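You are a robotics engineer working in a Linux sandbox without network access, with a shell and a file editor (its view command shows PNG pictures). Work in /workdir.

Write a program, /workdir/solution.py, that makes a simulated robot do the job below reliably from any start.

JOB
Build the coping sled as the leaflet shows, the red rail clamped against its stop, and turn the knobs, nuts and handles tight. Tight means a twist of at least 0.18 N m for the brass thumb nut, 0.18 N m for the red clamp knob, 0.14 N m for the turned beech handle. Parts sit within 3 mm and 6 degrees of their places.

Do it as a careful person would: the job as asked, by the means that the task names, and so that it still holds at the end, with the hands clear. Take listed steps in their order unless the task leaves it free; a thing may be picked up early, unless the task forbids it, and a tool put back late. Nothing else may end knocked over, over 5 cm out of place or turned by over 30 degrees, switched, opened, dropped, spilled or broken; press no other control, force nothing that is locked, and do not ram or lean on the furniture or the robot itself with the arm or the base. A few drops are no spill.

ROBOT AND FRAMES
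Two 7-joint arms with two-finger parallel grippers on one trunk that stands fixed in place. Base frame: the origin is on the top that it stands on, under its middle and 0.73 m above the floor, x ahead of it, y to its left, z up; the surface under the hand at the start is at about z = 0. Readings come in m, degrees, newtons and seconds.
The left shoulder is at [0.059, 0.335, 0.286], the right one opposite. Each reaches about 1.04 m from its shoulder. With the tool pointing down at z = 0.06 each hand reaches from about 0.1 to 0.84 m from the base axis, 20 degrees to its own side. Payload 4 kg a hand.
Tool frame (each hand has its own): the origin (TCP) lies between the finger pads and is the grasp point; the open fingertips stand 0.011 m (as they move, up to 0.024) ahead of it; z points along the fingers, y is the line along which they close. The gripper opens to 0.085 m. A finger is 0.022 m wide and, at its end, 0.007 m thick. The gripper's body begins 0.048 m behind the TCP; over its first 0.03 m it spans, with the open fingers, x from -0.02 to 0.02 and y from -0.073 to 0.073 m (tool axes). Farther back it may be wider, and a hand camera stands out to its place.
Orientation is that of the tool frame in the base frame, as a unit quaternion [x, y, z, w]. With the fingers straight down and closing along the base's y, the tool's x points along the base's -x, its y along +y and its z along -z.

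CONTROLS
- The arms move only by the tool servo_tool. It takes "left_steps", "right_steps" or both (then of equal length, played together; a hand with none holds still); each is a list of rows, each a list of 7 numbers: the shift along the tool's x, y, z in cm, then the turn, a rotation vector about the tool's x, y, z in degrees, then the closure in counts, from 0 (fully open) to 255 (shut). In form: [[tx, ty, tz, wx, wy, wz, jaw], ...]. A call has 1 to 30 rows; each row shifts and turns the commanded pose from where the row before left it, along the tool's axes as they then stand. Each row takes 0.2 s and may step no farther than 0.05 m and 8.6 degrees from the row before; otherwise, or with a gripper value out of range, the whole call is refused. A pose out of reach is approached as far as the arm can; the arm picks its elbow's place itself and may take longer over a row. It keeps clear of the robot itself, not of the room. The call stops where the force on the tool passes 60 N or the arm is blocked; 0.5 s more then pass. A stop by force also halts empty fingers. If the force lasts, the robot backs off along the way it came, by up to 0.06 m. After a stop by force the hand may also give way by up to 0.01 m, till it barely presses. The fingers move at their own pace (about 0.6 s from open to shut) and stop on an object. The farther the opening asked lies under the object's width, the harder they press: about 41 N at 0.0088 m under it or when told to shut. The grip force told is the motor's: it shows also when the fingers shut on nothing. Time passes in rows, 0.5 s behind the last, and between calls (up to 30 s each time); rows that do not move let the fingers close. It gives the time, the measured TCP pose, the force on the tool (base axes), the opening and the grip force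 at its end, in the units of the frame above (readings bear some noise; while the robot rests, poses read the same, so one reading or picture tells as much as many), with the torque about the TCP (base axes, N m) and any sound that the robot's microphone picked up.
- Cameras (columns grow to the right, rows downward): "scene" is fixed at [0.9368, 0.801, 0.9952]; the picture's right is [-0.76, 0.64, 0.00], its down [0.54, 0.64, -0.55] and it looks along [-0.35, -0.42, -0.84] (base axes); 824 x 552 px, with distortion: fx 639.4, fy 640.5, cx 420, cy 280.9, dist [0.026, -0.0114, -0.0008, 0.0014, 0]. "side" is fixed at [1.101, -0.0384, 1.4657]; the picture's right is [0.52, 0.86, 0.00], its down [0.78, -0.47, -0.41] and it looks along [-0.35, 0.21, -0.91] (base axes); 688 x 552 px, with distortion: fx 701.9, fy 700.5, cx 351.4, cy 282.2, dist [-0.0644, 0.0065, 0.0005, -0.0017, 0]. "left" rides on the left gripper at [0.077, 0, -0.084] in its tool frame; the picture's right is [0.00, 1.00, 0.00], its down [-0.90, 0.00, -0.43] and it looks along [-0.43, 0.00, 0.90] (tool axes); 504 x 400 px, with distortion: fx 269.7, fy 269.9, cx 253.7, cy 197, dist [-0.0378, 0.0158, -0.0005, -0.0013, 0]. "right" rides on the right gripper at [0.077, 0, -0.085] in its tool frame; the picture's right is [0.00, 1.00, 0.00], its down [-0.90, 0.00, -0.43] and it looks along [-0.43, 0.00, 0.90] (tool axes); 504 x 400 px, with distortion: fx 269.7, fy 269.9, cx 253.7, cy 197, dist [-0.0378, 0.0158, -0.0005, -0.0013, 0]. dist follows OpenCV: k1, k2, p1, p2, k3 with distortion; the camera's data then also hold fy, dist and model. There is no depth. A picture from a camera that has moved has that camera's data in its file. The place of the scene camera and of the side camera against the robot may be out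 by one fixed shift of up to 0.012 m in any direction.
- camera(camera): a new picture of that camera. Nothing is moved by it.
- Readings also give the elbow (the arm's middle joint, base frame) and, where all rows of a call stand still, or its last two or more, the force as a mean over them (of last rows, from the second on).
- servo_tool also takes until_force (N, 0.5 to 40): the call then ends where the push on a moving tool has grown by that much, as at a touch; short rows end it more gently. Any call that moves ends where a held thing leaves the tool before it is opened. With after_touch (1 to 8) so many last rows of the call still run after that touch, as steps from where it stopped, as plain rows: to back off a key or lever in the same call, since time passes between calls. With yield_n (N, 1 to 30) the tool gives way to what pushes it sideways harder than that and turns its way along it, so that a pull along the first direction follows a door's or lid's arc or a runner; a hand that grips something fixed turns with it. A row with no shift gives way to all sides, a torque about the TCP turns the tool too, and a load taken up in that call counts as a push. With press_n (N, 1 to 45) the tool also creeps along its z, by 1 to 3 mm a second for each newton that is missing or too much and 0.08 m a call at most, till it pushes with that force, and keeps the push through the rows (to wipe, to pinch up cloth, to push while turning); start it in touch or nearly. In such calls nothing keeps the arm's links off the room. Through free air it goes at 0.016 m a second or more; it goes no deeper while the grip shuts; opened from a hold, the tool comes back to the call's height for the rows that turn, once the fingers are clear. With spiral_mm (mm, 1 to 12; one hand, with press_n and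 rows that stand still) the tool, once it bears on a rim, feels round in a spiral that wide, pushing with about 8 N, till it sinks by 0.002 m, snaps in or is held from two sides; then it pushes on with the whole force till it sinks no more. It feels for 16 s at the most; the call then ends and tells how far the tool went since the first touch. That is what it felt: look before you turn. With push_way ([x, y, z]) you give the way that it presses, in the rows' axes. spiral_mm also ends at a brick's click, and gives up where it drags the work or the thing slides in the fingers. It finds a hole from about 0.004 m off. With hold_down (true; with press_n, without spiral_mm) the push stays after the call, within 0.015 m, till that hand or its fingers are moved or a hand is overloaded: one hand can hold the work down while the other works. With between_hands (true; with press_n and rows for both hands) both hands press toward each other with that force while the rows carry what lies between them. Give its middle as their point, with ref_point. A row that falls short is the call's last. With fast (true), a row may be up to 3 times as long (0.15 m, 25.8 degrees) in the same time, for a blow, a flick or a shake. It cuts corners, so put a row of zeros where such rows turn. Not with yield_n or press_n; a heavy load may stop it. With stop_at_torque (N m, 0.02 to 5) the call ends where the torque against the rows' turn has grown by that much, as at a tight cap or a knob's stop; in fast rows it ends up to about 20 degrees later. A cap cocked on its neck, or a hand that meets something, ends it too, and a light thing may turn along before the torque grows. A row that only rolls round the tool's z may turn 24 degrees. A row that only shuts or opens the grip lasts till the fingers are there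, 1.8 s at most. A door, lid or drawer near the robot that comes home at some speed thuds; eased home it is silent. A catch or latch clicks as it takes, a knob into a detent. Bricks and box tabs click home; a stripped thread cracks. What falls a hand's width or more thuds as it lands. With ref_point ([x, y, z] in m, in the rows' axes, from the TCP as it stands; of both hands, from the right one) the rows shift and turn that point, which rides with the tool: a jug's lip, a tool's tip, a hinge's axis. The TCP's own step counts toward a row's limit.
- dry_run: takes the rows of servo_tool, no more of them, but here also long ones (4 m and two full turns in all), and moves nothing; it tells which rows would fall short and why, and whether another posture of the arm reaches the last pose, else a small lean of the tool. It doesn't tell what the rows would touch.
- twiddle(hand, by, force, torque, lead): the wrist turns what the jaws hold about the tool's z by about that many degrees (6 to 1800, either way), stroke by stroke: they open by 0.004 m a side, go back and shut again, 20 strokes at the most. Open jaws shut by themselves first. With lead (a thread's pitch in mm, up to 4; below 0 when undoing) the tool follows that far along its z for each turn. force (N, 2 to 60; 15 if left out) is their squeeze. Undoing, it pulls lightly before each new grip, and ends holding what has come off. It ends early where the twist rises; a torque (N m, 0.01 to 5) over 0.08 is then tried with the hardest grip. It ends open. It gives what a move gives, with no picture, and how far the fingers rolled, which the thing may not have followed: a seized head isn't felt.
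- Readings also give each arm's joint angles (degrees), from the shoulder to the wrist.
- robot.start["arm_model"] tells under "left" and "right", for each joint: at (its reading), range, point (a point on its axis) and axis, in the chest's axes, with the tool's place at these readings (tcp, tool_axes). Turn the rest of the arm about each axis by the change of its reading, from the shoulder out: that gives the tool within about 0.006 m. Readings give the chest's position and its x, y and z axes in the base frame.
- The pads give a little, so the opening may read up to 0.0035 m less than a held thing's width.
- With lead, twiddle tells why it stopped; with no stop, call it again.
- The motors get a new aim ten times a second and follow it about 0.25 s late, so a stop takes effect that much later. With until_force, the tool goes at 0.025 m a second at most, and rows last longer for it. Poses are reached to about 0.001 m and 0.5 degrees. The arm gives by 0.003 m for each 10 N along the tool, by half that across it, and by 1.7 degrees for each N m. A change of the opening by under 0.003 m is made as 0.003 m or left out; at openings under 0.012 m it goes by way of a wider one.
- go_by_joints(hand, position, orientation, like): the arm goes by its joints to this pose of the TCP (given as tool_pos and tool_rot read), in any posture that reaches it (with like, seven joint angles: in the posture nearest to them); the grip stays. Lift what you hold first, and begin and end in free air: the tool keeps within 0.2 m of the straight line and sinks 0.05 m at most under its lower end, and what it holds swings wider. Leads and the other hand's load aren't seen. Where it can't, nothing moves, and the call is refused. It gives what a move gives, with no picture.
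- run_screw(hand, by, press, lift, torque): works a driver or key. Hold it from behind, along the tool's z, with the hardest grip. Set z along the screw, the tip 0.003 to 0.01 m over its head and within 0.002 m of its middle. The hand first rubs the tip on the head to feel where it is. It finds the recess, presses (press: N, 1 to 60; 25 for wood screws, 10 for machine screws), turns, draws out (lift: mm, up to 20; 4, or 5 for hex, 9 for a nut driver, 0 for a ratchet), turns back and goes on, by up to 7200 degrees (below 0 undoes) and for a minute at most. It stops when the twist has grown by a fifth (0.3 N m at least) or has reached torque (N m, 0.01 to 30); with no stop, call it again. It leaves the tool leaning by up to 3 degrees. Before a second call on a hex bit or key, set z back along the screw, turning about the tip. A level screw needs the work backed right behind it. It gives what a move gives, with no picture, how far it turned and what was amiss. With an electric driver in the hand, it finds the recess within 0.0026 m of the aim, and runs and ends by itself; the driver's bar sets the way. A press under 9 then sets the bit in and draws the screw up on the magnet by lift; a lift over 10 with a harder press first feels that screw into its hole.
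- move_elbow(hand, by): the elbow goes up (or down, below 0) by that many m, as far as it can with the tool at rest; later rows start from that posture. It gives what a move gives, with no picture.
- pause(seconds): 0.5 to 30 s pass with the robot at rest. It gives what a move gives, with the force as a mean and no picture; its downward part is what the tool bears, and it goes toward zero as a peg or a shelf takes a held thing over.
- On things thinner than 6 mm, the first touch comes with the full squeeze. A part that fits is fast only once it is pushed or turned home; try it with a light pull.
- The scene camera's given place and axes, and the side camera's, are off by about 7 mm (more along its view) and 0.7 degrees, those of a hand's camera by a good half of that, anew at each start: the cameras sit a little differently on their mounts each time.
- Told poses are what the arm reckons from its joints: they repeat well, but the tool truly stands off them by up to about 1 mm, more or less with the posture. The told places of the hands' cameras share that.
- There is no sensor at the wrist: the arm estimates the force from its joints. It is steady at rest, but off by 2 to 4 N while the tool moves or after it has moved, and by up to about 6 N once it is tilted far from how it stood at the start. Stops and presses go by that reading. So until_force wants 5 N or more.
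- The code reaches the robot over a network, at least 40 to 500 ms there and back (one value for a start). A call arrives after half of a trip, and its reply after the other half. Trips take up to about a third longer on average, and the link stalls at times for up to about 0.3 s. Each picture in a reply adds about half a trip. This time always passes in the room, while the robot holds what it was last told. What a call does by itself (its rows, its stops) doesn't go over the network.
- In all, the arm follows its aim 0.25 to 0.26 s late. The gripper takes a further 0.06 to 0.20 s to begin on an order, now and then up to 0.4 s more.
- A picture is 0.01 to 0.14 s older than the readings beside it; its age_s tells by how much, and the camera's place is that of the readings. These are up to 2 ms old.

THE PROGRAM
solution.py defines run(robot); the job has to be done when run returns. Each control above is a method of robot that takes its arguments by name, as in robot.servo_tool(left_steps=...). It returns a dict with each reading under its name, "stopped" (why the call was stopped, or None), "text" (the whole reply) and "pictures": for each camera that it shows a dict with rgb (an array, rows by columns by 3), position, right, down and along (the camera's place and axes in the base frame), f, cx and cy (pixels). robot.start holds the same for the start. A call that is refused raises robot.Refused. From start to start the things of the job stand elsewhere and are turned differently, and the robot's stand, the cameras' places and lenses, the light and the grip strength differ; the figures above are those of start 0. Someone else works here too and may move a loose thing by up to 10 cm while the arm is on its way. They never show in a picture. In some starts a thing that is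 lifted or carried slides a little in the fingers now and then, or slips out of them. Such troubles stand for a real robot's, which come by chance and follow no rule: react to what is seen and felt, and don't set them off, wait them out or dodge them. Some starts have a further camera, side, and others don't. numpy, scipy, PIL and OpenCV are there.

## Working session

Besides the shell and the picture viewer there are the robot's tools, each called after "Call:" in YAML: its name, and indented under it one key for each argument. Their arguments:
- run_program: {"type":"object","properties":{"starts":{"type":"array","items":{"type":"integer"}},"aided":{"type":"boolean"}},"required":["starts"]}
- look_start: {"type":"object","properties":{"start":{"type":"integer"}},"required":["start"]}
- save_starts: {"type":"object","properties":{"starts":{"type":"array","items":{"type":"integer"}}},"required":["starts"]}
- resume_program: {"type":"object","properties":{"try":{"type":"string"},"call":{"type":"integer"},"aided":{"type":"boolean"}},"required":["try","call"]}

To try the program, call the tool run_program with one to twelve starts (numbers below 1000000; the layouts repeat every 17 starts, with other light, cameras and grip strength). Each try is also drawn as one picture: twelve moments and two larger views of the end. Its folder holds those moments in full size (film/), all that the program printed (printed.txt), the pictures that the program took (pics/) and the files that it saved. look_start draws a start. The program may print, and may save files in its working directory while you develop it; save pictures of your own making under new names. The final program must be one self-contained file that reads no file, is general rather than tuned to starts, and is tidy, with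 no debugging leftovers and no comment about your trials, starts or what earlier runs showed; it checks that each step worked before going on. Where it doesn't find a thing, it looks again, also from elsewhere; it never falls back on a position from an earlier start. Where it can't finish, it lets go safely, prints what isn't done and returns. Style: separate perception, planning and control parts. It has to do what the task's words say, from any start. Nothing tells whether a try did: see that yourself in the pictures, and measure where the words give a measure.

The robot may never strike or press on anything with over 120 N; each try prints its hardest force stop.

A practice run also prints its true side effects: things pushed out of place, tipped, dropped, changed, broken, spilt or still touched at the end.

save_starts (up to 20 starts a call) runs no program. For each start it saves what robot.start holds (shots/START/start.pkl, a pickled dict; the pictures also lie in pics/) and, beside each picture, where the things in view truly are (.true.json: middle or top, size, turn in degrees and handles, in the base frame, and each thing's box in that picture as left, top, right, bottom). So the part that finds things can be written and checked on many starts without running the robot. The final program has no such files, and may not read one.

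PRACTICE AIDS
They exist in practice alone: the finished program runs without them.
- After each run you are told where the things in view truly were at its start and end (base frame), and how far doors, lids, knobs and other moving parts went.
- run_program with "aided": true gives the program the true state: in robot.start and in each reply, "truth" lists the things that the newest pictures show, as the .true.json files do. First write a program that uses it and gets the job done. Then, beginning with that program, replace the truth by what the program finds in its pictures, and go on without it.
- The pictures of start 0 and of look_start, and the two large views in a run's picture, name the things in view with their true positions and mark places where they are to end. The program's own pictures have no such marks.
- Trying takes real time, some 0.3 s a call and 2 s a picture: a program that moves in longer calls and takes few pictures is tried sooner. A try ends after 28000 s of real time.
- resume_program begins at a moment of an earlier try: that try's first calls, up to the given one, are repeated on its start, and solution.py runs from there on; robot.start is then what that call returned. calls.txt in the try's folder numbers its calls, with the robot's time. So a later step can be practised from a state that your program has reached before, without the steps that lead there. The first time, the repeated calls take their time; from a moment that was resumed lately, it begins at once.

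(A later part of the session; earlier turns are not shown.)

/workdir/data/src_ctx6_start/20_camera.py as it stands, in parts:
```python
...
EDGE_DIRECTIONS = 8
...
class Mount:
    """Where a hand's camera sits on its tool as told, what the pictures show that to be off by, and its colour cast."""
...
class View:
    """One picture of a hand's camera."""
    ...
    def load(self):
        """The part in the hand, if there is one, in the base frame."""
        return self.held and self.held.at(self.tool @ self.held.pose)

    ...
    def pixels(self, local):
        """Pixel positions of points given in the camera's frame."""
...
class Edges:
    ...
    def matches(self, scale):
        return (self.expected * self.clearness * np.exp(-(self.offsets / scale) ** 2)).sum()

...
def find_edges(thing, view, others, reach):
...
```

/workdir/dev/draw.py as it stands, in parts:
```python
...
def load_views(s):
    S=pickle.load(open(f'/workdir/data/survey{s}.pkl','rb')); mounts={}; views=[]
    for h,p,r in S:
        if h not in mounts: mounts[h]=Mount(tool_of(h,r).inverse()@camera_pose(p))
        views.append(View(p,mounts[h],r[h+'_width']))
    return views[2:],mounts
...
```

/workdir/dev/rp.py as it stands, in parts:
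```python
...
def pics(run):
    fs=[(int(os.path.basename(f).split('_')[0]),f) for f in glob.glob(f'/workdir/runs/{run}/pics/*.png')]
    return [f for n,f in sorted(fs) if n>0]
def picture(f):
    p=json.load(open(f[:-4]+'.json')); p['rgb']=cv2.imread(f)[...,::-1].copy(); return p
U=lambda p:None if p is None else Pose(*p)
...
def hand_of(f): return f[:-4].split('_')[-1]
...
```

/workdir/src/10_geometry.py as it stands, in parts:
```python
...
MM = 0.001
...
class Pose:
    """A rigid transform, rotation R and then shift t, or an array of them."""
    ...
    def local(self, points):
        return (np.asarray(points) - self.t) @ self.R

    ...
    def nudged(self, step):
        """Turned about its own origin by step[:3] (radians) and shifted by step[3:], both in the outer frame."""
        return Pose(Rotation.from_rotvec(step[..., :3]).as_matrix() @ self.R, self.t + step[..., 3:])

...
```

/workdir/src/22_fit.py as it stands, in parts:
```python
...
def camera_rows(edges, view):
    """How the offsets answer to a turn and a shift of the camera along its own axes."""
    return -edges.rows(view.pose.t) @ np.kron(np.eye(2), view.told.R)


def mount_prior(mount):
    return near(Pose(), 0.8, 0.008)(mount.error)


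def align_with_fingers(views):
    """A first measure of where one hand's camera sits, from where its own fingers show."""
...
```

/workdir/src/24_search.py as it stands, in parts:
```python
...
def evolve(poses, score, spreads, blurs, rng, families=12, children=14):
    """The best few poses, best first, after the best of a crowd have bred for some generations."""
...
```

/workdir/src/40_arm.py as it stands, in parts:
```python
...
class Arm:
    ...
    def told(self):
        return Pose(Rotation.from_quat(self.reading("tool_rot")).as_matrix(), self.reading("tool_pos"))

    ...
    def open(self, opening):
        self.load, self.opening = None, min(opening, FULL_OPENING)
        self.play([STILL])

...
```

View /tmp/m.png

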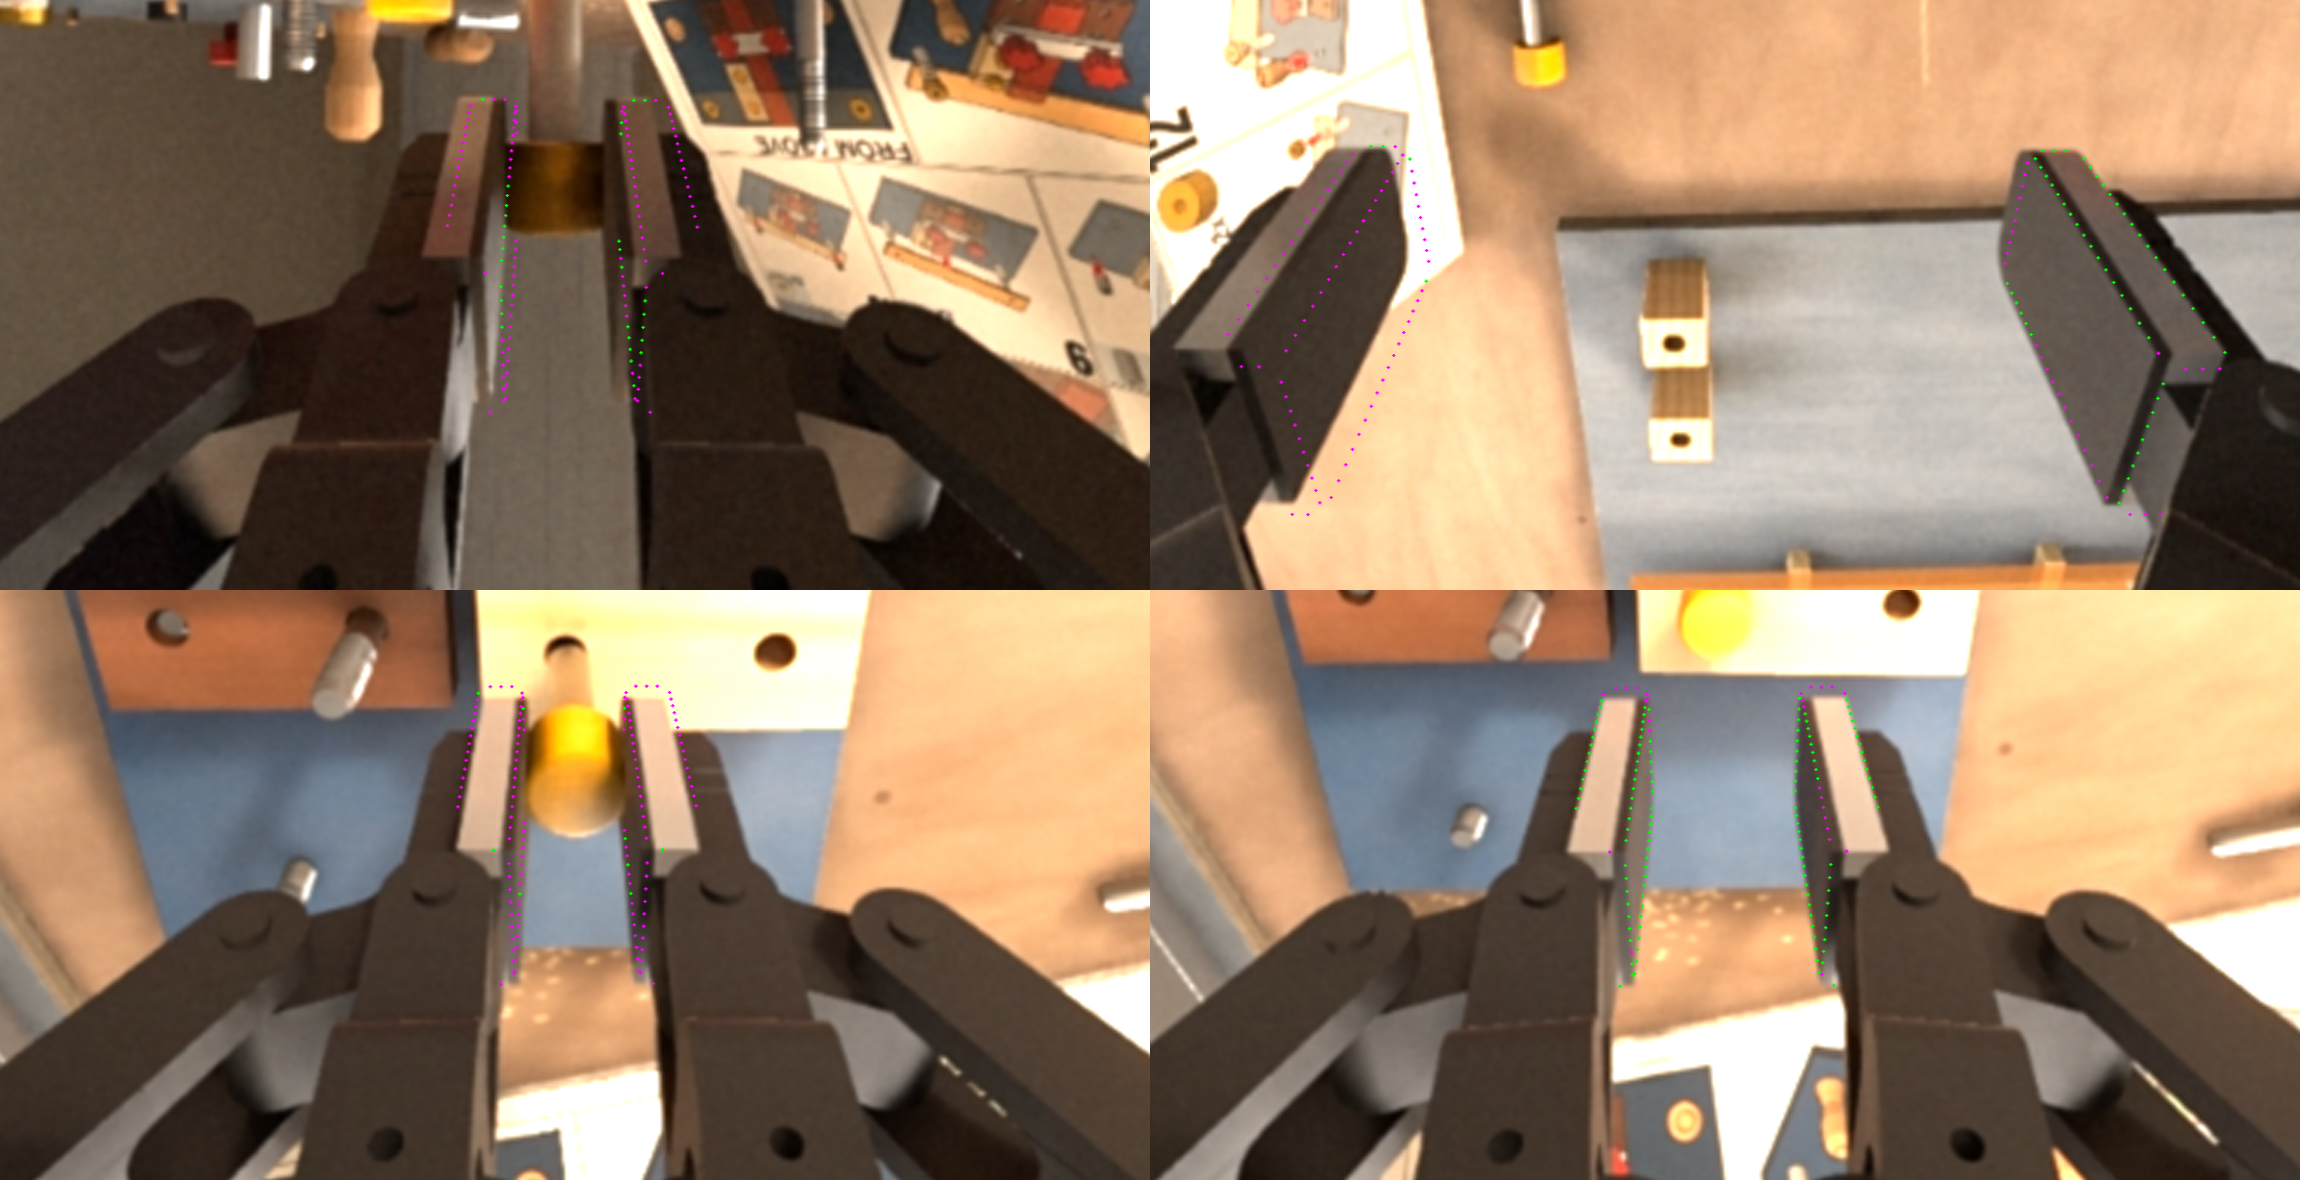

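```bash
cd /workdir/dev; export OMP_NUM_THREADS=1 OPENBLAS_NUM_THREADS=1; cat > c1.py <<'E'
from rp import *
import time,sys
def sets():
    for s in range(17):
        views,mounts=load_views(s)
        for h,m in mounts.items(): yield f's{s}{h[0]}',[v for v in views if v.mount is m][:6]
    for run in sorted(glob.glob('/workdir/runs/01[89]*')):
        run=os.path.basename(run); P=pics(run)[:15]
        st=pickle.load(open(f'/workdir/runs/{run}/state00.pkl','rb'))
        for h,a in st['arms'].items():
            m=Mount(U(a[0])); yield run[9:]+h[0],[View(picture(f),m,0.0851) for f in P if hand_of(f)==h][:6]
def fscore(views):
    es=[find_edges(v.fingers,v,[],2) for v in views]
    return sum(e.matches(1.15) for e in es)/sum(e.expected.sum() for e in es)
def show(m): return f'{(m.error.t*1000).round(1)} {np.degrees(Rotation.from_matrix(m.error.R).as_rotvec()).round(2)}'
if __name__=='__main__':
  for name,views in sets():
    t=time.time(); align_with_fingers(views); print(name,'%.2f'%fscore(views),show(views[0].mount),'%.1fs'%(time.time()-t),flush=True)
E
python3 c1.py
```

```text
s0l 0.57 [-0.4  3.6 -6.6] [-0.04  0.07 -0.02] 0.9s
s0r 0.71 [3.  0.1 6.1] [-0.02 -0.13 -0.1 ] 0.9s
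s1l 0.59 [2.  0.8 4.3] [-0.25  0.03  0.3 ] 0.9s
s1r 0.77 [ 1.4  2.2 -5.5] [-0.09  0.37 -0.11] 0.9s
s2l 0.76 [-2.1  5.1 -5.9] [-0.01  0.    0.23] 1.0s
s2r 0.61 [ 1.8 -3.6  4. ] [ 0.15  0.16 -0.11] 0.9s
s3l 0.77 [-0.   0.4  0.8] [-0.34  0.28  0.07] 0.9s
s3r 0.48 [-1.5  4.7 -6.2] [ 0.1  -0.37  0.35] 0.9s
s4l 0.49 [-0.6 -0.1 -4.3] [-0.14  0.19 -0.48] 0.9s
s4r 0.73 [-0.2  2.8  0. ] [-0.03  0.29 -0.24] 0.9s
s5l 0.58 [ 2.1 -1.1 -0.9] [ 0.03 -0.04  0.21] 1.0s
s5r 0.45 [-1.1  1.9  4.8] [-0.07 -0.35  0.18] 0.9s
s6l 0.71 [-5.6 -1.6 -0.2] [-0.06 -0.18 -0.17] 0.9s
s6r 0.56 [-0.3 -3.4  4.2] [0.06 0.08 0.11] 1.0s
s7l 0.71 [-0.3 -2.5  6.1] [-0.24  0.   -0.19] 1.0s
s7r 0.75 [ 0.8 -0.3  0.5] [0.01 0.06 0.23] 0.9s
s8l 0.44 [6.1 0.  4.5] [-0.04  0.1   0.49] 0.9s
s8r 0.73 [3.4 4.9 6.3] [-0.09  0.07 -0.09] 1.0s
s9l 0.64 [-2.   3.2  6. ] [-0.15 -0.35 -0.13] 0.9s
s9r 0.57 [ 1.8 -0.   3.9] [0.07 0.22 0.49] 1.0s
s10l 0.40 [-0.4 -2.2 -5.5] [-0.07 -0.08 -0.24] 1.0s
s10r 0.40 [-1.8 -0.5 -0.5] [0.   0.15 0.65] 1.0s
s11l 0.76 [ 2.7 -1.3 -5.2] [-0.08  0.47  0.19] 1.0s
s11r 0.52 [2.5 2.4 0.2] [-0.02 -0.34  0.07] 0.9s
s12l 0.38 [3.2 3.8 0.5] [ 0.05  0.41 -0.02] 1.0s
s12r 0.63 [ 2.1 -1.3 -0.8] [ 0.16 -0.22  0.38] 0.9s
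s13l 0.63 [ 0.5 -2.8  4. ] [ 0.18 -0.17  0.02] 0.9s
s13r 0.44 [ 4.2 -2.3  0.6] [0.02 0.09 0.46] 0.9s
s14l 0.76 [-0.4 -0.5 -6. ] [-0.11  0.08 -0.15] 0.9s
s14r 0.40 [-3.6  1.7  5.1] [-0.02 -0.25  0.1 ] 0.9s
s15l 0.62 [0.4 4.5 0.1] [-0.08 -0.    0.07] 0.9s
s15r 0.77 [-1.7 -1.7 -0.7] [-0.03 -0.07 -0.27] 0.9s
s16l 0.70 [ 2.  -4.1  5.5] [ 0.16 -0.07 -0.29] 0.9s
s16r 0.64 [ 2.  -4.  -6.9] [-0.03 -0.01 -0.49] 0.9s
26l 0.59 [-0.5 -5.6 -0.1] [0.24 0.16 0.05] 0.9s
26r 0.70 [-2.3  1.1  1.6] [0.2  0.28 0.45] 0.9s
27l 0.59 [-3.6 -1.8 -1.9] [-0.08 -0.1  -0.43] 0.9s
27r 0.73 [1.3 2.4 4. ] [-0.22  0.21  0.2 ] 0.9s
28l 0.75 [ 0.8 -1.   0.5] [ 0.15 -0.02  0.48] 1.0s
28r 0.45 [-2.8 -2.4 -0. ] [-0.02  0.34 -0.19] 1.0s
29l 0.59 [-0.6 -1.9 -0.8] [ 0.06  0.33 -0.18] 1.0s
29r 0.73 [-0.4 -2.6  5. ] [0.13 0.03 0.06] 1.0s
30l 0.75 [3.6 0.6 4.4] [ 0.02  0.07 -0.35] 1.0s
30r 0.75 [ 1.  -0.2  1. ] [-0.19  0.21  0.15] 1.0s
31l 0.37 [ 4.2 -3.8  4.3] [ 0.13  0.02 -0.04] 0.9s
31r 0.59 [-1.4  1.6  4.4] [ 0.01 -0.28 -0.56] 1.0s
32l 0.74 [-2.2  2.6  0.6] [-0.04 -0.19  0.11] 0.9s
32r 0.35 [-1.5  1.8  4.9] [ 0.01 -0.08  0.12] 0.9s
33l 0.42 [-2.7  0.1 -4.5] [ 0.04  0.34 -0.08] 0.9s
33r 0.62 [1.5 3.  1.1] [-0.03  0.06  0.02] 0.9s
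```

```bash
cd /workdir/dev; export OMP_NUM_THREADS=1 OPENBLAS_NUM_THREADS=1; cat > c2.py <<'E'
from c1 import *
def refine(views,reaches):
    mount=views[0].mount
    for reach in reaches:
        rows, misses = mount_prior(mount)
        normal, right = rows.T @ rows, rows.T @ misses
        for view in views:
            edges = find_edges(view.fingers, view, [], reach)
            rows, weights = camera_rows(edges, view), edges.weights(0.7 * reach) / len(views)
            normal += rows.T @ (rows * weights[:, None]); right += rows.T @ (edges.offsets * weights)
        mount.error = mount.error.nudged(np.linalg.solve(normal, right))
def multi(views):
    mount=views[0].mount; res=[]
    def agreement(shift):
        mount.error=Pose(t=shift)
        return sum(find_edges(v.fingers,v,[],3).matches(2.8) for v in views[:3])
    steps=np.arange(-8,9,2)*MM
    for z in np.arange(-12.5,13,2.5)*MM:
        mount.error=Pose(t=max(itertools.product(steps,steps,[z]),key=agreement)); refine(views,(4,3,2,2,1.5,1.5))
        res.append((fscore(views),mount.error))
    mount.error=max(res,key=lambda r:r[0])[1]
    return [round(float(r[0]),2) for r in res]
if __name__=='__main__':
  for name,views in sets():
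    if int(sys.argv[1])!=(name[-1]=='l'): continue
    t=time.time(); r=multi(views); print(name,'%.2f'%fscore(views),show(views[0].mount),r,'%.1fs'%(time.time()-t),flush=True)
E
python3 c2.py 0 > /tmp/a0 & python3 c2.py 1 > /tmp/a1; wait; cat /tmp/a0 /tmp/a1
```

```text
s0r 0.71 [3.  0.1 6.1] [-0.02 -0.13 -0.1 ] [0.28, 0.3, 0.23, 0.24, 0.31, 0.35, 0.36, 0.71, 0.45, 0.41, 0.29] 4.0s
s1r 0.77 [ 1.4  2.2 -5.5] [-0.09  0.37 -0.11] [0.33, 0.4, 0.76, 0.77, 0.65, 0.53, 0.48, 0.45, 0.4, 0.26, 0.29] 3.9s
s2r 0.73 [ 1.8 -2.9  2.4] [0.07 0.24 0.02] [0.24, 0.26, 0.39, 0.34, 0.36, 0.63, 0.73, 0.61, 0.54, 0.54, 0.46] 3.8s
s3r 0.63 [-2.5  4.5 -7.9] [-0.16  0.05  0.5 ] [0.38, 0.63, 0.45, 0.48, 0.47, 0.33, 0.38, 0.27, 0.31, 0.27, 0.29] 3.9s
s4r 0.73 [-0.2  2.8  0. ] [-0.03  0.29 -0.24] [0.28, 0.3, 0.37, 0.38, 0.37, 0.73, 0.61, 0.41, 0.32, 0.3, 0.31] 3.9s
s5r 0.66 [-2.7  1.3  3.6] [-0.08  0.11  0.1 ] [0.3, 0.28, 0.24, 0.36, 0.33, 0.28, 0.66, 0.45, 0.51, 0.34, 0.42] 4.1s
s6r 0.68 [-0.5 -2.7  2.4] [ 0.01 -0.05 -0.27] [0.2, 0.31, 0.35, 0.33, 0.42, 0.68, 0.68, 0.56, 0.52, 0.51, 0.42] 3.9s
s7r 0.75 [ 0.8 -0.3  0.5] [0.01 0.06 0.23] [0.21, 0.34, 0.31, 0.36, 0.75, 0.75, 0.63, 0.36, 0.55, 0.35, 0.31] 3.9s
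s8r 0.73 [3.4 4.9 6.3] [-0.09  0.07 -0.09] [0.34, 0.27, 0.27, 0.26, 0.3, 0.44, 0.33, 0.73, 0.62, 0.59, 0.54] 3.8s
s9r 0.69 [1.5 1.  1.7] [ 0.06  0.11 -0.04] [0.29, 0.33, 0.36, 0.41, 0.42, 0.69, 0.69, 0.57, 0.5, 0.5, 0.4] 4.1s
s10r 0.45 [-0.9  0.4 -2.6] [ 0.05 -0.57  0.3 ] [0.34, 0.33, 0.36, 0.39, 0.45, 0.4, 0.35, 0.35, 0.33, 0.31, 0.26] 4.1s
s11r 0.52 [2.5 2.4 0.2] [-0.02 -0.34  0.07] [0.23, 0.31, 0.38, 0.31, 0.43, 0.52, 0.44, 0.42, 0.3, 0.26, 0.24] 4.0s
s12r 0.74 [ 1.3 -0.9 -1.9] [ 0.1  -0.17 -0.28] [0.3, 0.34, 0.32, 0.37, 0.74, 0.63, 0.46, 0.55, 0.34, 0.41, 0.25] 3.9s
s13r 0.74 [ 3.2 -2.  -3.1] [ 0.01 -0.04 -0.03] [0.34, 0.36, 0.36, 0.43, 0.74, 0.44, 0.4, 0.29, 0.28, 0.27, 0.27] 4.1s
s14r 0.47 [-3.4  0.8  6.8] [-0.05 -0.27  0.3 ] [0.3, 0.23, 0.25, 0.24, 0.32, 0.34, 0.36, 0.4, 0.47, 0.43, 0.39] 4.0s
s15r 0.77 [-1.7 -1.7 -0.7] [-0.03 -0.07 -0.27] [0.31, 0.31, 0.33, 0.39, 0.77, 0.77, 0.65, 0.54, 0.3, 0.44, 0.28] 3.9s
s16r 0.75 [ 2.1 -3.  -9. ] [-0.09  0.09 -0.24] [0.37, 0.75, 0.64, 0.64, 0.53, 0.3, 0.34, 0.31, 0.27, 0.28, 0.27] 3.9s
26r 0.70 [-2.3  1.1  1.6] [0.2  0.28 0.45] [0.25, 0.34, 0.38, 0.43, 0.34, 0.7, 0.7, 0.58, 0.5, 0.46, 0.4] 4.1s
27r 0.73 [1.3 2.5 4. ] [-0.22  0.21  0.2 ] [0.25, 0.22, 0.37, 0.38, 0.43, 0.35, 0.73, 0.73, 0.57, 0.55, 0.38] 4.1s
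28r 0.70 [-1.6 -3.1 -1.4] [-0.05  0.09 -0.1 ] [0.27, 0.33, 0.29, 0.34, 0.7, 0.45, 0.4, 0.49, 0.27, 0.29, 0.25] 4.0s
29r 0.73 [-0.4 -2.6  5. ] [0.13 0.03 0.06] [0.2, 0.29, 0.33, 0.38, 0.34, 0.44, 0.55, 0.73, 0.62, 0.39, 0.56] 3.9s
30r 0.75 [ 1.  -0.2  1. ] [-0.19  0.21  0.15] [0.27, 0.28, 0.35, 0.37, 0.37, 0.75, 0.73, 0.45, 0.36, 0.37, 0.26] 4.1s
31r 0.72 [-1.   2.6  2.2] [ 0.02 -0.18 -0.02] [0.24, 0.24, 0.28, 0.34, 0.36, 0.36, 0.72, 0.59, 0.36, 0.29, 0.28] 4.0s
32r 0.71 [0.6 4.4 7.3] [ 0.05  0.02 -0.13] [0.18, 0.25, 0.24, 0.23, 0.27, 0.31, 0.34, 0.35, 0.71, 0.43, 0.34] 4.0s
33r 0.62 [1.5 3.  1.1] [-0.03  0.06  0.02] [0.16, 0.3, 0.33, 0.36, 0.34, 0.62, 0.54, 0.51, 0.46, 0.29, 0.31] 4.1s
s0l 0.73 [ -0.5   5.2 -10. ] [-0.02  0.1  -0.08] [0.73, 0.73, 0.63, 0.57, 0.49, 0.43, 0.33, 0.32, 0.28, 0.26, 0.23] 4.0s
s1l 0.72 [1.6 1.7 2.2] [-0.33 -0.13 -0.32] [0.24, 0.39, 0.42, 0.37, 0.37, 0.59, 0.72, 0.59, 0.49, 0.45, 0.43] 4.0s
s2l 0.76 [-2.1  5.2 -5.9] [-0.01  0.    0.23] [0.41, 0.41, 0.76, 0.76, 0.64, 0.52, 0.47, 0.45, 0.35, 0.36, 0.31] 3.8s
s3l 0.77 [-0.   0.4  0.8] [-0.34  0.28  0.07] [0.26, 0.32, 0.36, 0.33, 0.55, 0.77, 0.65, 0.59, 0.58, 0.45, 0.43] 4.0s
s4l 0.49 [-0.6 -0.1 -4.3] [-0.14  0.19 -0.48] [0.4, 0.38, 0.47, 0.49, 0.4, 0.39, 0.33, 0.3, 0.26, 0.3, 0.27] 3.9s
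s5l 0.74 [ 1.8  0.1 -3.3] [ 0.1  -0.14 -0.22] [0.4, 0.42, 0.49, 0.74, 0.74, 0.58, 0.52, 0.44, 0.4, 0.37, 0.27] 4.1s
s6l 0.71 [-5.6 -1.6 -0.2] [-0.06 -0.18 -0.17] [0.36, 0.38, 0.42, 0.39, 0.53, 0.71, 0.61, 0.5, 0.49, 0.43, 0.41] 4.1s
s7l 0.71 [-0.3 -2.5  6.1] [-0.24  0.   -0.19] [0.21, 0.23, 0.33, 0.36, 0.41, 0.45, 0.47, 0.71, 0.6, 0.53, 0.52] 3.8s
s8l 0.51 [6.1 0.9 2.3] [-0.13 -0.23 -0.11] [0.26, 0.29, 0.34, 0.31, 0.38, 0.45, 0.51, 0.44, 0.34, 0.34, 0.28] 3.9s
s9l 0.64 [-2.   3.2  6. ] [-0.15 -0.35 -0.13] [0.31, 0.32, 0.27, 0.28, 0.31, 0.35, 0.33, 0.64, 0.47, 0.57, 0.51] 4.1s
s10l 0.73 [  0.7  -1.3 -10.6] [-0.15 -0.27 -0.24] [0.73, 0.73, 0.61, 0.4, 0.49, 0.41, 0.32, 0.31, 0.27, 0.28, 0.23] 4.1s
s11l 0.76 [ 2.7 -1.3 -5.2] [-0.08  0.46  0.19] [0.39, 0.43, 0.76, 0.76, 0.66, 0.55, 0.36, 0.46, 0.3, 0.3, 0.32] 4.2s
s12l 0.69 [4.4 2.6 1.3] [0.16 0.18 0.09] [0.29, 0.27, 0.33, 0.36, 0.34, 0.38, 0.69, 0.43, 0.48, 0.44, 0.31] 4.2s
s13l 0.73 [ 0.5 -2.   2.3] [ 0.23 -0.14  0.1 ] [0.25, 0.25, 0.38, 0.41, 0.47, 0.57, 0.73, 0.63, 0.52, 0.56, 0.46] 3.9s
s14l 0.76 [-0.4 -0.5 -6. ] [-0.11  0.08 -0.15] [0.47, 0.5, 0.76, 0.76, 0.65, 0.54, 0.47, 0.42, 0.4, 0.37, 0.32] 3.9s
s15l 0.73 [ 0.3  5.4 -1.7] [-0.09  0.11  0.2 ] [0.33, 0.31, 0.36, 0.52, 0.73, 0.62, 0.54, 0.49, 0.43, 0.38, 0.29] 3.8s
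s16l 0.70 [ 2.  -4.1  5.5] [ 0.16 -0.07 -0.29] [0.2, 0.29, 0.32, 0.35, 0.38, 0.42, 0.45, 0.7, 0.6, 0.53, 0.52] 3.7s
26l 0.71 [-0.6 -4.8 -1.8] [0.23 0.2  0.05] [0.37, 0.3, 0.37, 0.51, 0.71, 0.59, 0.55, 0.52, 0.25, 0.31, 0.28] 3.9s
27l 0.73 [-3.4 -0.7 -4.2] [-0.04  0.12  0.06] [0.32, 0.37, 0.39, 0.73, 0.49, 0.59, 0.4, 0.29, 0.31, 0.27, 0.26] 4.1s
28l 0.75 [ 0.8 -1.   0.5] [ 0.15 -0.02  0.48] [0.36, 0.36, 0.43, 0.45, 0.54, 0.75, 0.62, 0.52, 0.56, 0.42, 0.43] 4.0s
29l 0.72 [-0.1 -1.5 -1.6] [0.03 0.37 0.36] [0.37, 0.41, 0.37, 0.51, 0.72, 0.59, 0.54, 0.53, 0.42, 0.31, 0.38] 4.0s
30l 0.75 [3.6 0.6 4.4] [ 0.02  0.07 -0.35] [0.31, 0.26, 0.38, 0.41, 0.44, 0.39, 0.74, 0.75, 0.63, 0.53, 0.45] 4.1s
31l 0.76 [ 1.4 -1.9  8.7] [ 0.09 -0.02 -0.22] [0.21, 0.19, 0.23, 0.34, 0.35, 0.41, 0.35, 0.37, 0.76, 0.65, 0.57] 4.1s
32l 0.74 [-2.2  2.6  0.6] [-0.04 -0.19  0.11] [0.25, 0.31, 0.34, 0.34, 0.38, 0.74, 0.64, 0.44, 0.53, 0.32, 0.31] 4.1s
33l 0.67 [-1.8 -1.2 -4. ] [ 0.16  0.23 -0.04] [0.33, 0.35, 0.34, 0.42, 0.67, 0.42, 0.5, 0.29, 0.27, 0.26, 0.27] 4.1s
```

```bash
cd /workdir; cat src/24_search.py
```

```text
KIT_AREA = ((0.30, 0.78), (-0.37, 0.80))  # where the kit is laid out, along x and y
BENCH_AREA = ((0.15, 0.78), (-0.37, 0.80))  # where a part may roll to


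def best_views(views, thing, count):
    """The views that show a thing largest and most fully."""
    points = thing.pose(thing.shape.core)
    merit = [view.cells(view.project(points))[2].mean() ** 2 / np.linalg.norm(view.pose.t - thing.pose.t)
             for view in views]
    return [views[k] for k in np.argsort(merit)[::-1][:count] if merit[k] > 0.25 * max(merit) > 0]


def rough_scores(kind, poses, views, blur, rng):
    """How well each of many poses agrees with edges and colour in the views."""
    core = kind.shape.core.astype(np.float32)
    edge_sum, edge_count, colour_sum, colour_count = np.zeros((4, len(poses.t)))
    for view in views:
        camera = view.pose
        turned = (camera.R.T @ poses.R).transpose(0, 2, 1).astype(np.float32)
        origin = camera.local(poses.t)[:, None].astype(np.float32)
        points, tangents, weight = kind.shape.sample(100, rng).outline(-(turned @ origin[:, 0, :, None])[..., 0])
        points, tangents = points @ turned + origin, tangents @ turned
        run = tangents[..., :2] * points[..., 2:] - points[..., :2] * tangents[..., 2:]
        direction = np.rint(np.arctan2(run[..., 1], run[..., 0]) * (EDGE_DIRECTIONS / np.pi)).astype(np.int32)
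        rows, columns, shown = view.cells(view.pixels(points))
        distance = view.edge_distances[direction % EDGE_DIRECTIONS, rows, columns] / np.float32(4 * blur)
        edge_sum += (weight * shown / (1 + distance ** 2)).sum(1)
        edge_count += (weight * (0.3 + 0.7 * shown)).sum(1)
        rows, columns, shown = view.cells(view.pixels(core @ turned + origin))
        colour_sum += (view.colour(kind.colour)[rows, columns] * shown).sum(1) / 255
        colour_count += shown.sum(1)
    colour_weight = 0.2 if kind.colour == "metal" else 0.25 * blur
    return edge_sum / (edge_count + 5) + colour_weight * colour_sum / (colour_count + 5)


def evolve(poses, score, spreads, blurs, rng, families=12, children=14):
    """The best few poses, best first, after the best of a crowd have bred for some generations."""
    for generation, blur in enumerate(blurs):
        scores = score(poses, blur)
        if generation == 0:
            best = np.argsort(-scores)[:families]
        else:
            best = scores.reshape(families, children).argmax(1) + np.arange(families) * children
        parents = poses[best[np.argsort(-scores[best])]]
        steps = rng.normal(size=(families, children, 6)) * blur @ spreads
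        steps[:, 0] = 0
        poses = parents[np.repeat(np.arange(families), children)].nudged(steps.reshape(-1, 6))
    return [parents[k] for k in range(families)]


def resting_poses(kind, spot, ground, count, rng):
    """Random poses in which a thing might rest near a spot."""
    if kind.form == "round":
        tilt = rng.choice([0, 180, 90, kind.lying, -1], count, p=[0.2, 0.1, 0.2, 0.25, 0.25])
        tilt = np.where(tilt < 0, np.degrees(np.arccos(rng.uniform(-1, 1, count))), tilt)
        spin = np.where(np.isin(tilt, (90, kind.lying)), 30, rng.uniform(0, 360, count))
    elif kind.form == "block":
        tilt = rng.choice([0, 90, -1], count, p=[0.6, 0.1, 0.3])
        spin = np.where(tilt == 90, 0, rng.uniform(0, 360, count))
        tilt = np.where(tilt < 0, rng.uniform(0, 25, count), tilt)
    else:
        tilt = spin = np.zeros(count)
    rotations = Rotation.from_euler("ZYZ", np.c_[rng.uniform(0, 360, count), tilt, spin], degrees=True).as_matrix()
    shifts = np.c_[spot[:2] + rng.normal(0, 0.002 + 0.12 * kind.shape.radius, (count, 2)), np.zeros(count)]
    if kind.form != "board":
        under = ground.height(shifts + rng.normal(0, 0.003, (count, 3)))
        shifts -= (rotations @ kind.shape.solids[0].centre) * (1, 1, 0)
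        shifts[:, 2] = under - (kind.shape.corners @ rotations[:, 2].T).min(0)
        shifts[:, 2] += (rng.random(count) < 0.3) * rng.uniform(0, 0.012, count)
        shifts[:, 2] -= ~np.isin(tilt, (0, 90, 180)) * rng.random(count) * under.clip(0, 0.009)
        if not ground.plates_only:
            skin = kind.shape.skin @ rotations.swapaxes(1, 2) + shifts[:, None]
            shifts[::2, 2] += ground.lift(skin[::2], 1, 0)
    return Pose(rotations, shifts)


def same_pose(kind, a, b, shift, degrees):
    axis = 2 if kind.form == "round" else 1
    apart = angle_between(a.R[:, axis], b.R[:, axis])
    if kind.either_way_up:
        apart = min(apart, 180 - apart)
    return np.linalg.norm(a.t - b.t) < shift and apart < degrees


def neighbours(thing, things):
    return [other for other in things if other is not thing and
            np.linalg.norm(other.pose.t - thing.pose.t) < other.shape.radius + thing.shape.radius + 0.06]


def weigh(thing, views, others, ground):
    """Judges a find, which counts for little where it is all but hidden or sunk into the ground."""
    judge(thing, views, others)
    if thing.kind.form != "board":
        lowest = thing.corners[np.argsort(thing.corners[:, 2])[:8]]
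        sunk = thing.name != "peg" and 0.003 < np.median(ground.height(lowest) - lowest[:, 2]) < 0.012
        shown = max(shown_share(thing, view, others) for view in views)
        thing.score *= min(shown / 0.3, 1) * (0.6 if sunk else 1)
    return (thing.score - 0.3) * thing.exposed


def find_near(name, spot, views, known, ground, rng, effort=1):
    """The best fitting pose of a kind of thing near a spot: a crowd of poses evolves, and its best are fitted."""
    kind = KINDS[name]
    guess = Thing(name, kind.shape, Pose(t=spot))
    views, others, size = best_views(views, guess, 5), neighbours(guess, known), kind.shape.radius
    if len(views) < 2:
        return guess
    free = np.array([0, 0, 1, 1, 1, 0] if kind.form == "board" else [0.6, 0.6, 1, 1, 1, 0.7])
    crowd = evolve(resting_poses(kind, spot, ground, 900 * effort, rng),
                   lambda poses, blur: rough_scores(kind, poses, views, blur, rng),
                   np.diag(free * 0.0005 * np.repeat([1 / size, 1], 3)),
                   (8, 8, 5, 4, 3, 2, 2, 1.5) if size > 0.055 else (4, 3, 3, 2, 2, 1.5, 1.5), rng, 12 * effort)
    starts = []
    for pose in crowd:
        if len(starts) < 2 + effort and not any(same_pose(kind, pose, other, 0.004, 20) for other in starts):
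            starts.append(pose)
    if kind.form == "board":
        starts += [starts[0].turned(UP, yaw) for yaw in (90, 180, 270)]
    found = [fit(guess.at(pose), views, others, on_bench(pose) if kind.form == "board" else None,
                 (8, 5, 3, 2, 1.5) if size > 0.055 else (3, 2, 2, 1.5)) for pose in starts]
    best = max(found, key=lambda thing: weigh(thing, views, others, ground))
    if kind.form == "round" and not kind.either_way_up:
        centre = kind.shape.solids[0].centre * (name != "handle")
        flipped = fit(best.at(best.pose @ Pose(turn(EAST, 180), 2 * centre)), views, others, None, (3, 2, 2, 1.5))
        best = max((best, flipped), key=lambda thing: weigh(thing, views, others, ground))
    if kind.either_way_up and best.pose.tilt > 90:
        best.pose = best.pose.turned(NORTH, 180)
    return best


def find_level(guess, shifts, degrees, views, others, rng):
    """A board anywhere within so far (along x and y) and so many degrees of a guess."""
    steps = rng.uniform(-1, 1, (6000, 6)) * (0, 0, np.radians(degrees), *shifts, 0)
    kind = replace(guess.kind, shape=guess.shape)
    crowd = evolve(guess.pose.nudged(steps), lambda poses, blur: rough_scores(kind, poses, views, blur, rng),
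                   np.diag([0, 0, 0.004, 0.0015, 0.0015, 0]), (6, 5, 4, 4, 3, 3, 2, 2, 1.5), rng, 30, 20)
    found = [fit(guess.at(pose), views, others, on_bench(pose)) for pose in [guess.pose] + crowd[:5]]
    return max(found, key=lambda thing: judge(thing, views, others))


def find_leaflet(views, boards, rng):
    """The leaflet behind the boards. Its long lines also fit when it is slid along its foot, so that is tried."""
    behind = Thing("leaflet", KINDS["leaflet"].shape, Pose(t=(KIT_AREA[0][0] + 0.05, 0.15, 0)))
    found = find_level(behind, (0.1, 0.35), 25, views, boards, rng)
    slid = [found.at(found.pose @ Pose(t=NORTH * shift * MM)) for shift in range(-100, 101, 2)]
    return max(slid, key=lambda thing: judge(thing, views, boards))


def likely_spots(name, views, known, ground, area, by_colour):
    """Places in the area where the views agree on the thing's colour, or on edges, that no known thing explains."""
    kind = KINDS[name]
    step = 0.006 if kind.form == "board" else 0.003
    xs, ys = np.meshgrid(np.arange(*area[0], step), np.arange(*area[1], step), indexing="ij")
    grid = np.dstack([xs, ys, np.zeros_like(xs)])
    extent = np.ptp(kind.shape.solids[0].corners, axis=0)
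    heights = {0.008} if kind.form == "board" else {min(extent) / 2, kind.height / 2 + kind.shape.solids[0].centre[2]}
    if name in ("washer", "visor", "pillar"):
        heights.add(kind.height + 0.008 * (name != "pillar"))
    floor = ground.height(grid, 0 if ground.plates_only else int(kind.shape.radius / MM / 3))
    points = grid + (floor + np.array(sorted(heights))[:, None, None])[..., None] * UP
    total, seen = np.zeros((2,) + points.shape[:-1])
    for view in views:
        explained = np.zeros(view.size, bool)
        for thing in (thing for thing in known if ground.plates_only or thing.name == "leaflet"):
            plate = thing.kind.form == "board" and thing.name != "leaflet" and kind.form != "board"
            explained |= view.silhouette(thing.pose, thing.shape.solids[int(plate):], 2)
        signs = view.colour(kind.colour) / 255 if by_colour else view.edge_distances.min(0) < 14
        rows, columns, shown = view.cells(view.project(points))
        weight = (shown & ~explained[rows, columns]) * 0.08 / ((points - view.pose.t) ** 2).sum(-1)
        total += weight * signs[rows, columns]
        seen += weight
    blur = 0.28 * np.sqrt(extent[0] * extent[1]) / step
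    merit = np.max([cv2.GaussianBlur(share, (0, 0), blur) for share in total / (seen + 0.7)], axis=0)
    peaks = np.argwhere((merit == ndimage.maximum_filter(merit, 7)) & (merit > 0.03))
    return [grid[cell] + UP * (floor[cell] + 0.012) for cell in sorted(map(tuple, peaks), key=lambda c: -merit[c])]


def promising(name, spots, views, ground, rng):
    """The spots in the order of a quick trial of poses at each."""
    kind = KINDS[name]

    def trial(spot):
        close = best_views(views, Thing(name, kind.shape, Pose(t=spot)), 4)
        return rough_scores(kind, resting_poses(kind, spot, ground, 400, rng), close, 2.5, rng).max()

    return sorted(spots, key=trial, reverse=True)


def overlaps(thing, other):
    """Whether two finds claim the same space."""
    return any((b.distance(a.pose(a.shape.core)) < 0).mean() > 0.25 for a, b in ((thing, other), (other, thing)))


def spots_to_try(name, wanted, views, known, grounds, area, rng, thorough):
    """Where a thing may lie, likeliest first, each spot with the ground that it would rest on there."""
    for ground in grounds:
        spots = likely_spots(name, views, known, ground, area, True)[:12 if thorough else wanted + 3]
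        if thorough:
            more = spots[wanted:] + likely_spots(name, views, known, ground, area, False)[:30]
            spots[wanted:] = promising(name, more, views, ground, rng)[:5]
        yield from ((spot, ground) for spot in spots)


def find_all(name, wanted, views, known, grounds, area, rng, thorough):
    """Up to so many things of a kind in the area, besides the known ones. Only a thorough search gives weak finds."""
    kind, found, clear = KINDS[name], [], []
    for spot, ground in spots_to_try(name, wanted, views, known, grounds, area, rng, thorough):
        if any(thing.distance(spot[None])[0] < 0.004 for thing in clear):
            continue
        thing = find_near(name, spot, views, known, ground, rng, 2 if thorough else 1)
        if thing.score > kind.clear_score - 0.15 * thorough and not any(overlaps(thing, other) for other in known):
            if all(thing.score > other.score for other in found if overlaps(thing, other)):
                found = [other for other in found if not overlaps(thing, other)] + [thing]
        clear = [thing for thing in found if thing.score > kind.clear_score]
        if len(clear) >= wanted:
            break
    return sorted(found, key=lambda thing: -thing.score)[:wanted]


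def find_boards(views, area, rng):
    """The base and the two mats, each at the likeliest of the places that have its colour."""
    boards, bench = [], Relief([], True)
    for name in ("base", "pin mat", "block mat"):
        found = [find_near(name, spot, views, boards, bench, rng)
                 for spot in likely_spots(name, views, boards, bench, area, True)[:3]]
        found = [thing for thing in found if thing.score > 0.2 and not any(overlaps(thing, b) for b in boards)]
        boards += sorted(found, key=lambda thing: -thing.score)[:1]
    return boards
```

```bash
cd /workdir/dev; export OMP_NUM_THREADS=1 OPENBLAS_NUM_THREADS=1; cat > c3.py <<'E'
from c2 import *
def align(views,rng):
    first, mount = views[0], views[0].mount
    outline = find_edges(first.fingers, first, [], 2)
    points, across = first.told.local(outline.points), outline.gradients @ first.told.R
    direction = np.rint((np.arctan2(across[:, 1], across[:, 0]) / np.pi + 0.5) * EDGE_DIRECTIONS).astype(int) % EDGE_DIRECTIONS
    distances = np.median([view.edge_distances for view in views], axis=0) / 4
    def agreement(errors, blur):
        columns, rows = np.moveaxis(first.pixels((points - errors.t[:, None]) @ errors.R).round().astype(int), -1, 0)
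        return (1 / (1 + (distances[direction, rows.clip(0,first.size[0]-1), columns.clip(0,first.size[1]-1)] / blur) ** 2)) @ outline.expected
    spreads=np.array([0.003,0.003,0.003,0.004,0.004,0.007])
    crowd = evolve(Pose().nudged(rng.normal(0, spreads, (10000, 6))), agreement, np.diag([0.001]*3+[0.0002,0.0002,0.0004]), (3, 2.5, 2, 2, 1.5, 1.5, 1, 1), rng, 60, 30)
    res=[]
    for e in crowd[:6]:
        mount.error=e; refine(views,(2,1.5,1.5)); res.append((fscore(views),mount.error))
    mount.error=res[0][1]
    return [round(float(r[0]),2) for r in res]
if __name__=='__main__':
  rng=np.random.default_rng(int(sys.argv[2]))
  for name,views in sets():
    if int(sys.argv[1])!=(name[-1]=='l'): continue
    t=time.time(); r=align(views,rng); print(name,'%.2f'%fscore(views),show(views[0].mount),r,'%.1fs'%(time.time()-t),flush=True)
E
python3 c3.py 0 0 > /tmp/a0 & python3 c3.py 1 0 > /tmp/a1; wait; cat /tmp/a0 /tmp/a1
```

```text
s0r 0.71 [3.  0.1 6.1] [-0.02 -0.13 -0.1 ] [0.71, 0.71, 0.71, 0.71, 0.71, 0.71] 0.9s
s1r 0.76 [ 1.4  2.2 -5.5] [-0.1   0.37 -0.11] [0.76, 0.76, 0.76, 0.76, 0.76, 0.77] 0.8s
s2r 0.73 [ 1.8 -2.9  2.4] [0.07 0.24 0.02] [0.73, 0.73, 0.73, 0.73, 0.73, 0.73] 0.9s
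s3r 0.77 [-3.3  4.2 -7.2] [-0.14  0.14 -0.05] [0.77, 0.77, 0.77, 0.77, 0.77, 0.77] 0.8s
s4r 0.73 [-0.2  2.8  0. ] [-0.03  0.29 -0.23] [0.73, 0.73, 0.73, 0.73, 0.73, 0.73] 0.7s
s5r 0.66 [-2.7  1.3  3.6] [-0.07  0.11  0.11] [0.66, 0.66, 0.66, 0.66, 0.66, 0.66] 0.7s
s6r 0.68 [-0.5 -2.6  2.4] [ 0.02 -0.05 -0.26] [0.68, 0.68, 0.68, 0.68, 0.68, 0.68] 0.8s
s7r 0.75 [ 0.8 -0.3  0.5] [0.   0.06 0.23] [0.75, 0.75, 0.75, 0.75, 0.75, 0.75] 0.7s
s8r 0.73 [3.3 4.9 6.3] [-0.09  0.07 -0.09] [0.73, 0.73, 0.73, 0.73, 0.73, 0.73] 0.7s
s9r 0.69 [1.4 1.  1.7] [ 0.06  0.12 -0.04] [0.69, 0.69, 0.69, 0.69, 0.69, 0.69] 0.7s
s10r 0.66 [-2.9 -0.2 -3.6] [-0.03  0.09  0.18] [0.66, 0.66, 0.66, 0.66, 0.66, 0.66] 0.7s
s11r 0.76 [ 1.5  1.8 -1.3] [ 0.02 -0.17  0.07] [0.76, 0.76, 0.75, 0.75, 0.75, 0.75] 0.7s
s12r 0.74 [ 1.3 -0.9 -1.9] [ 0.14 -0.19 -0.33] [0.74, 0.74, 0.74, 0.74, 0.74, 0.74] 0.8s
s13r 0.74 [ 3.2 -2.  -3.2] [ 0.   -0.05 -0.09] [0.74, 0.74, 0.74, 0.74, 0.74, 0.74] 0.7s
s14r 0.70 [-4.7  0.3  5.5] [ 0.02 -0.01  0.31] [0.7, 0.7, 0.7, 0.7, 0.7, 0.7] 0.7s
s15r 0.77 [-1.7 -1.7 -0.7] [-0.03 -0.07 -0.27] [0.77, 0.77, 0.77, 0.77, 0.77, 0.77] 0.8s
s16r 0.75 [ 2.1 -3.  -9. ] [-0.1   0.09 -0.24] [0.75, 0.75, 0.75, 0.75, 0.75, 0.75] 0.6s
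26r 0.70 [-2.3  1.1  1.6] [0.2  0.28 0.45] [0.7, 0.7, 0.7, 0.7, 0.7, 0.7] 0.7s
27r 0.73 [1.3 2.4 4. ] [-0.22  0.21  0.2 ] [0.73, 0.73, 0.73, 0.73, 0.73, 0.73] 0.7s
28r 0.69 [-1.6 -3.1 -1.4] [-0.04  0.09 -0.11] [0.69, 0.69, 0.7, 0.69, 0.69, 0.69] 0.6s
29r 0.73 [-0.5 -2.6  5. ] [0.12 0.03 0.05] [0.73, 0.73, 0.73, 0.73, 0.73, 0.73] 0.7s
30r 0.75 [ 1.  -0.2  1. ] [-0.19  0.21  0.15] [0.75, 0.75, 0.75, 0.75, 0.75, 0.75] 0.8s
31r 0.72 [-1.   2.6  2.2] [ 0.02 -0.18 -0.02] [0.72, 0.73, 0.73, 0.72, 0.73, 0.73] 0.7s
32r 0.71 [0.6 4.4 7.3] [ 0.05  0.02 -0.13] [0.71, 0.71, 0.71, 0.71, 0.71, 0.71] 0.7s
33r 0.62 [1.4 3.  1.1] [-0.02  0.07  0.02] [0.62, 0.62, 0.62, 0.62, 0.62, 0.62] 0.7s
s0l 0.73 [ -0.6   5.2 -10. ] [-0.02  0.11 -0.08] [0.73, 0.73, 0.73, 0.73, 0.73, 0.73] 0.9s
s1l 0.72 [1.6 1.7 2.2] [-0.33 -0.13 -0.33] [0.72, 0.72, 0.72, 0.72, 0.72, 0.72] 0.7s
s2l 0.76 [-2.1  5.1 -5.8] [-0.01  0.    0.23] [0.76, 0.76, 0.76, 0.76, 0.76, 0.76] 0.7s
s3l 0.77 [-0.   0.4  0.8] [-0.34  0.28  0.07] [0.77, 0.77, 0.77, 0.77, 0.77, 0.77] 0.8s
s4l 0.73 [ 0.9 -1.1 -5.6] [-0.34 -0.19 -0.53] [0.73, 0.73, 0.73, 0.73, 0.73, 0.73] 0.7s
s5l 0.74 [ 1.8  0.1 -3.3] [ 0.1  -0.14 -0.22] [0.74, 0.74, 0.74, 0.74, 0.74, 0.74] 0.7s
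s6l 0.71 [-5.6 -1.6 -0.2] [-0.06 -0.18 -0.17] [0.71, 0.71, 0.71, 0.71, 0.71, 0.71] 0.8s
s7l 0.71 [-0.3 -2.5  6.1] [-0.25  0.01 -0.19] [0.71, 0.71, 0.71, 0.71, 0.71, 0.71] 0.8s
s8l 0.73 [5.2 0.4 0.9] [-0.12 -0.1  -0.11] [0.73, 0.73, 0.73, 0.73, 0.73, 0.73] 0.6s
s9l 0.70 [-2.2  2.9  6.3] [-0.22 -0.4  -0.4 ] [0.7, 0.7, 0.7, 0.7, 0.7, 0.7] 0.7s
s10l 0.73 [  0.7  -1.2 -10.6] [-0.13 -0.26 -0.24] [0.73, 0.73, 0.73, 0.73, 0.73, 0.73] 0.7s
s11l 0.76 [ 2.7 -1.3 -5.2] [-0.07  0.47  0.19] [0.76, 0.76, 0.76, 0.76, 0.76, 0.76] 0.7s
s12l 0.71 [4.5 2.7 1.2] [0.17 0.18 0.24] [0.71, 0.71, 0.71, 0.71, 0.71, 0.71] 0.8s
s13l 0.73 [ 0.5 -2.   2.3] [ 0.23 -0.14  0.11] [0.73, 0.73, 0.73, 0.73, 0.73, 0.73] 0.7s
s14l 0.76 [-0.4 -0.5 -6. ] [-0.11  0.08 -0.15] [0.76, 0.76, 0.76, 0.76, 0.76, 0.76] 0.7s
s15l 0.73 [ 0.3  5.4 -1.7] [-0.09  0.1   0.2 ] [0.73, 0.73, 0.73, 0.73, 0.73, 0.73] 0.7s
s16l 0.70 [ 2.  -4.1  5.5] [ 0.17 -0.07 -0.29] [0.7, 0.7, 0.7, 0.7, 0.7, 0.7] 0.7s
26l 0.71 [-0.6 -4.8 -1.8] [0.23 0.2  0.05] [0.71, 0.71, 0.71, 0.71, 0.71, 0.71] 0.7s
27l 0.73 [-3.4 -0.7 -4.2] [-0.04  0.11  0.07] [0.73, 0.73, 0.73, 0.73, 0.73, 0.73] 0.7s
28l 0.75 [ 0.8 -1.   0.5] [ 0.15 -0.02  0.49] [0.75, 0.75, 0.75, 0.75, 0.75, 0.75] 0.6s
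29l 0.72 [-0.1 -1.5 -1.6] [0.03 0.37 0.36] [0.72, 0.72, 0.72, 0.72, 0.72, 0.72] 0.7s
30l 0.75 [3.6 0.6 4.4] [ 0.02  0.07 -0.35] [0.75, 0.75, 0.75, 0.75, 0.75, 0.75] 0.8s
31l 0.76 [ 1.4 -1.9  8.7] [ 0.08 -0.02 -0.22] [0.76, 0.76, 0.76, 0.76, 0.76, 0.76] 0.8s
32l 0.74 [-2.2  2.6  0.6] [-0.04 -0.19  0.11] [0.74, 0.74, 0.74, 0.74, 0.74, 0.74] 0.8s
33l 0.68 [-1.7 -1.1 -4.2] [0.16 0.24 0.  ] [0.68, 0.68, 0.68, 0.68, 0.68, 0.68] 0.7s
```

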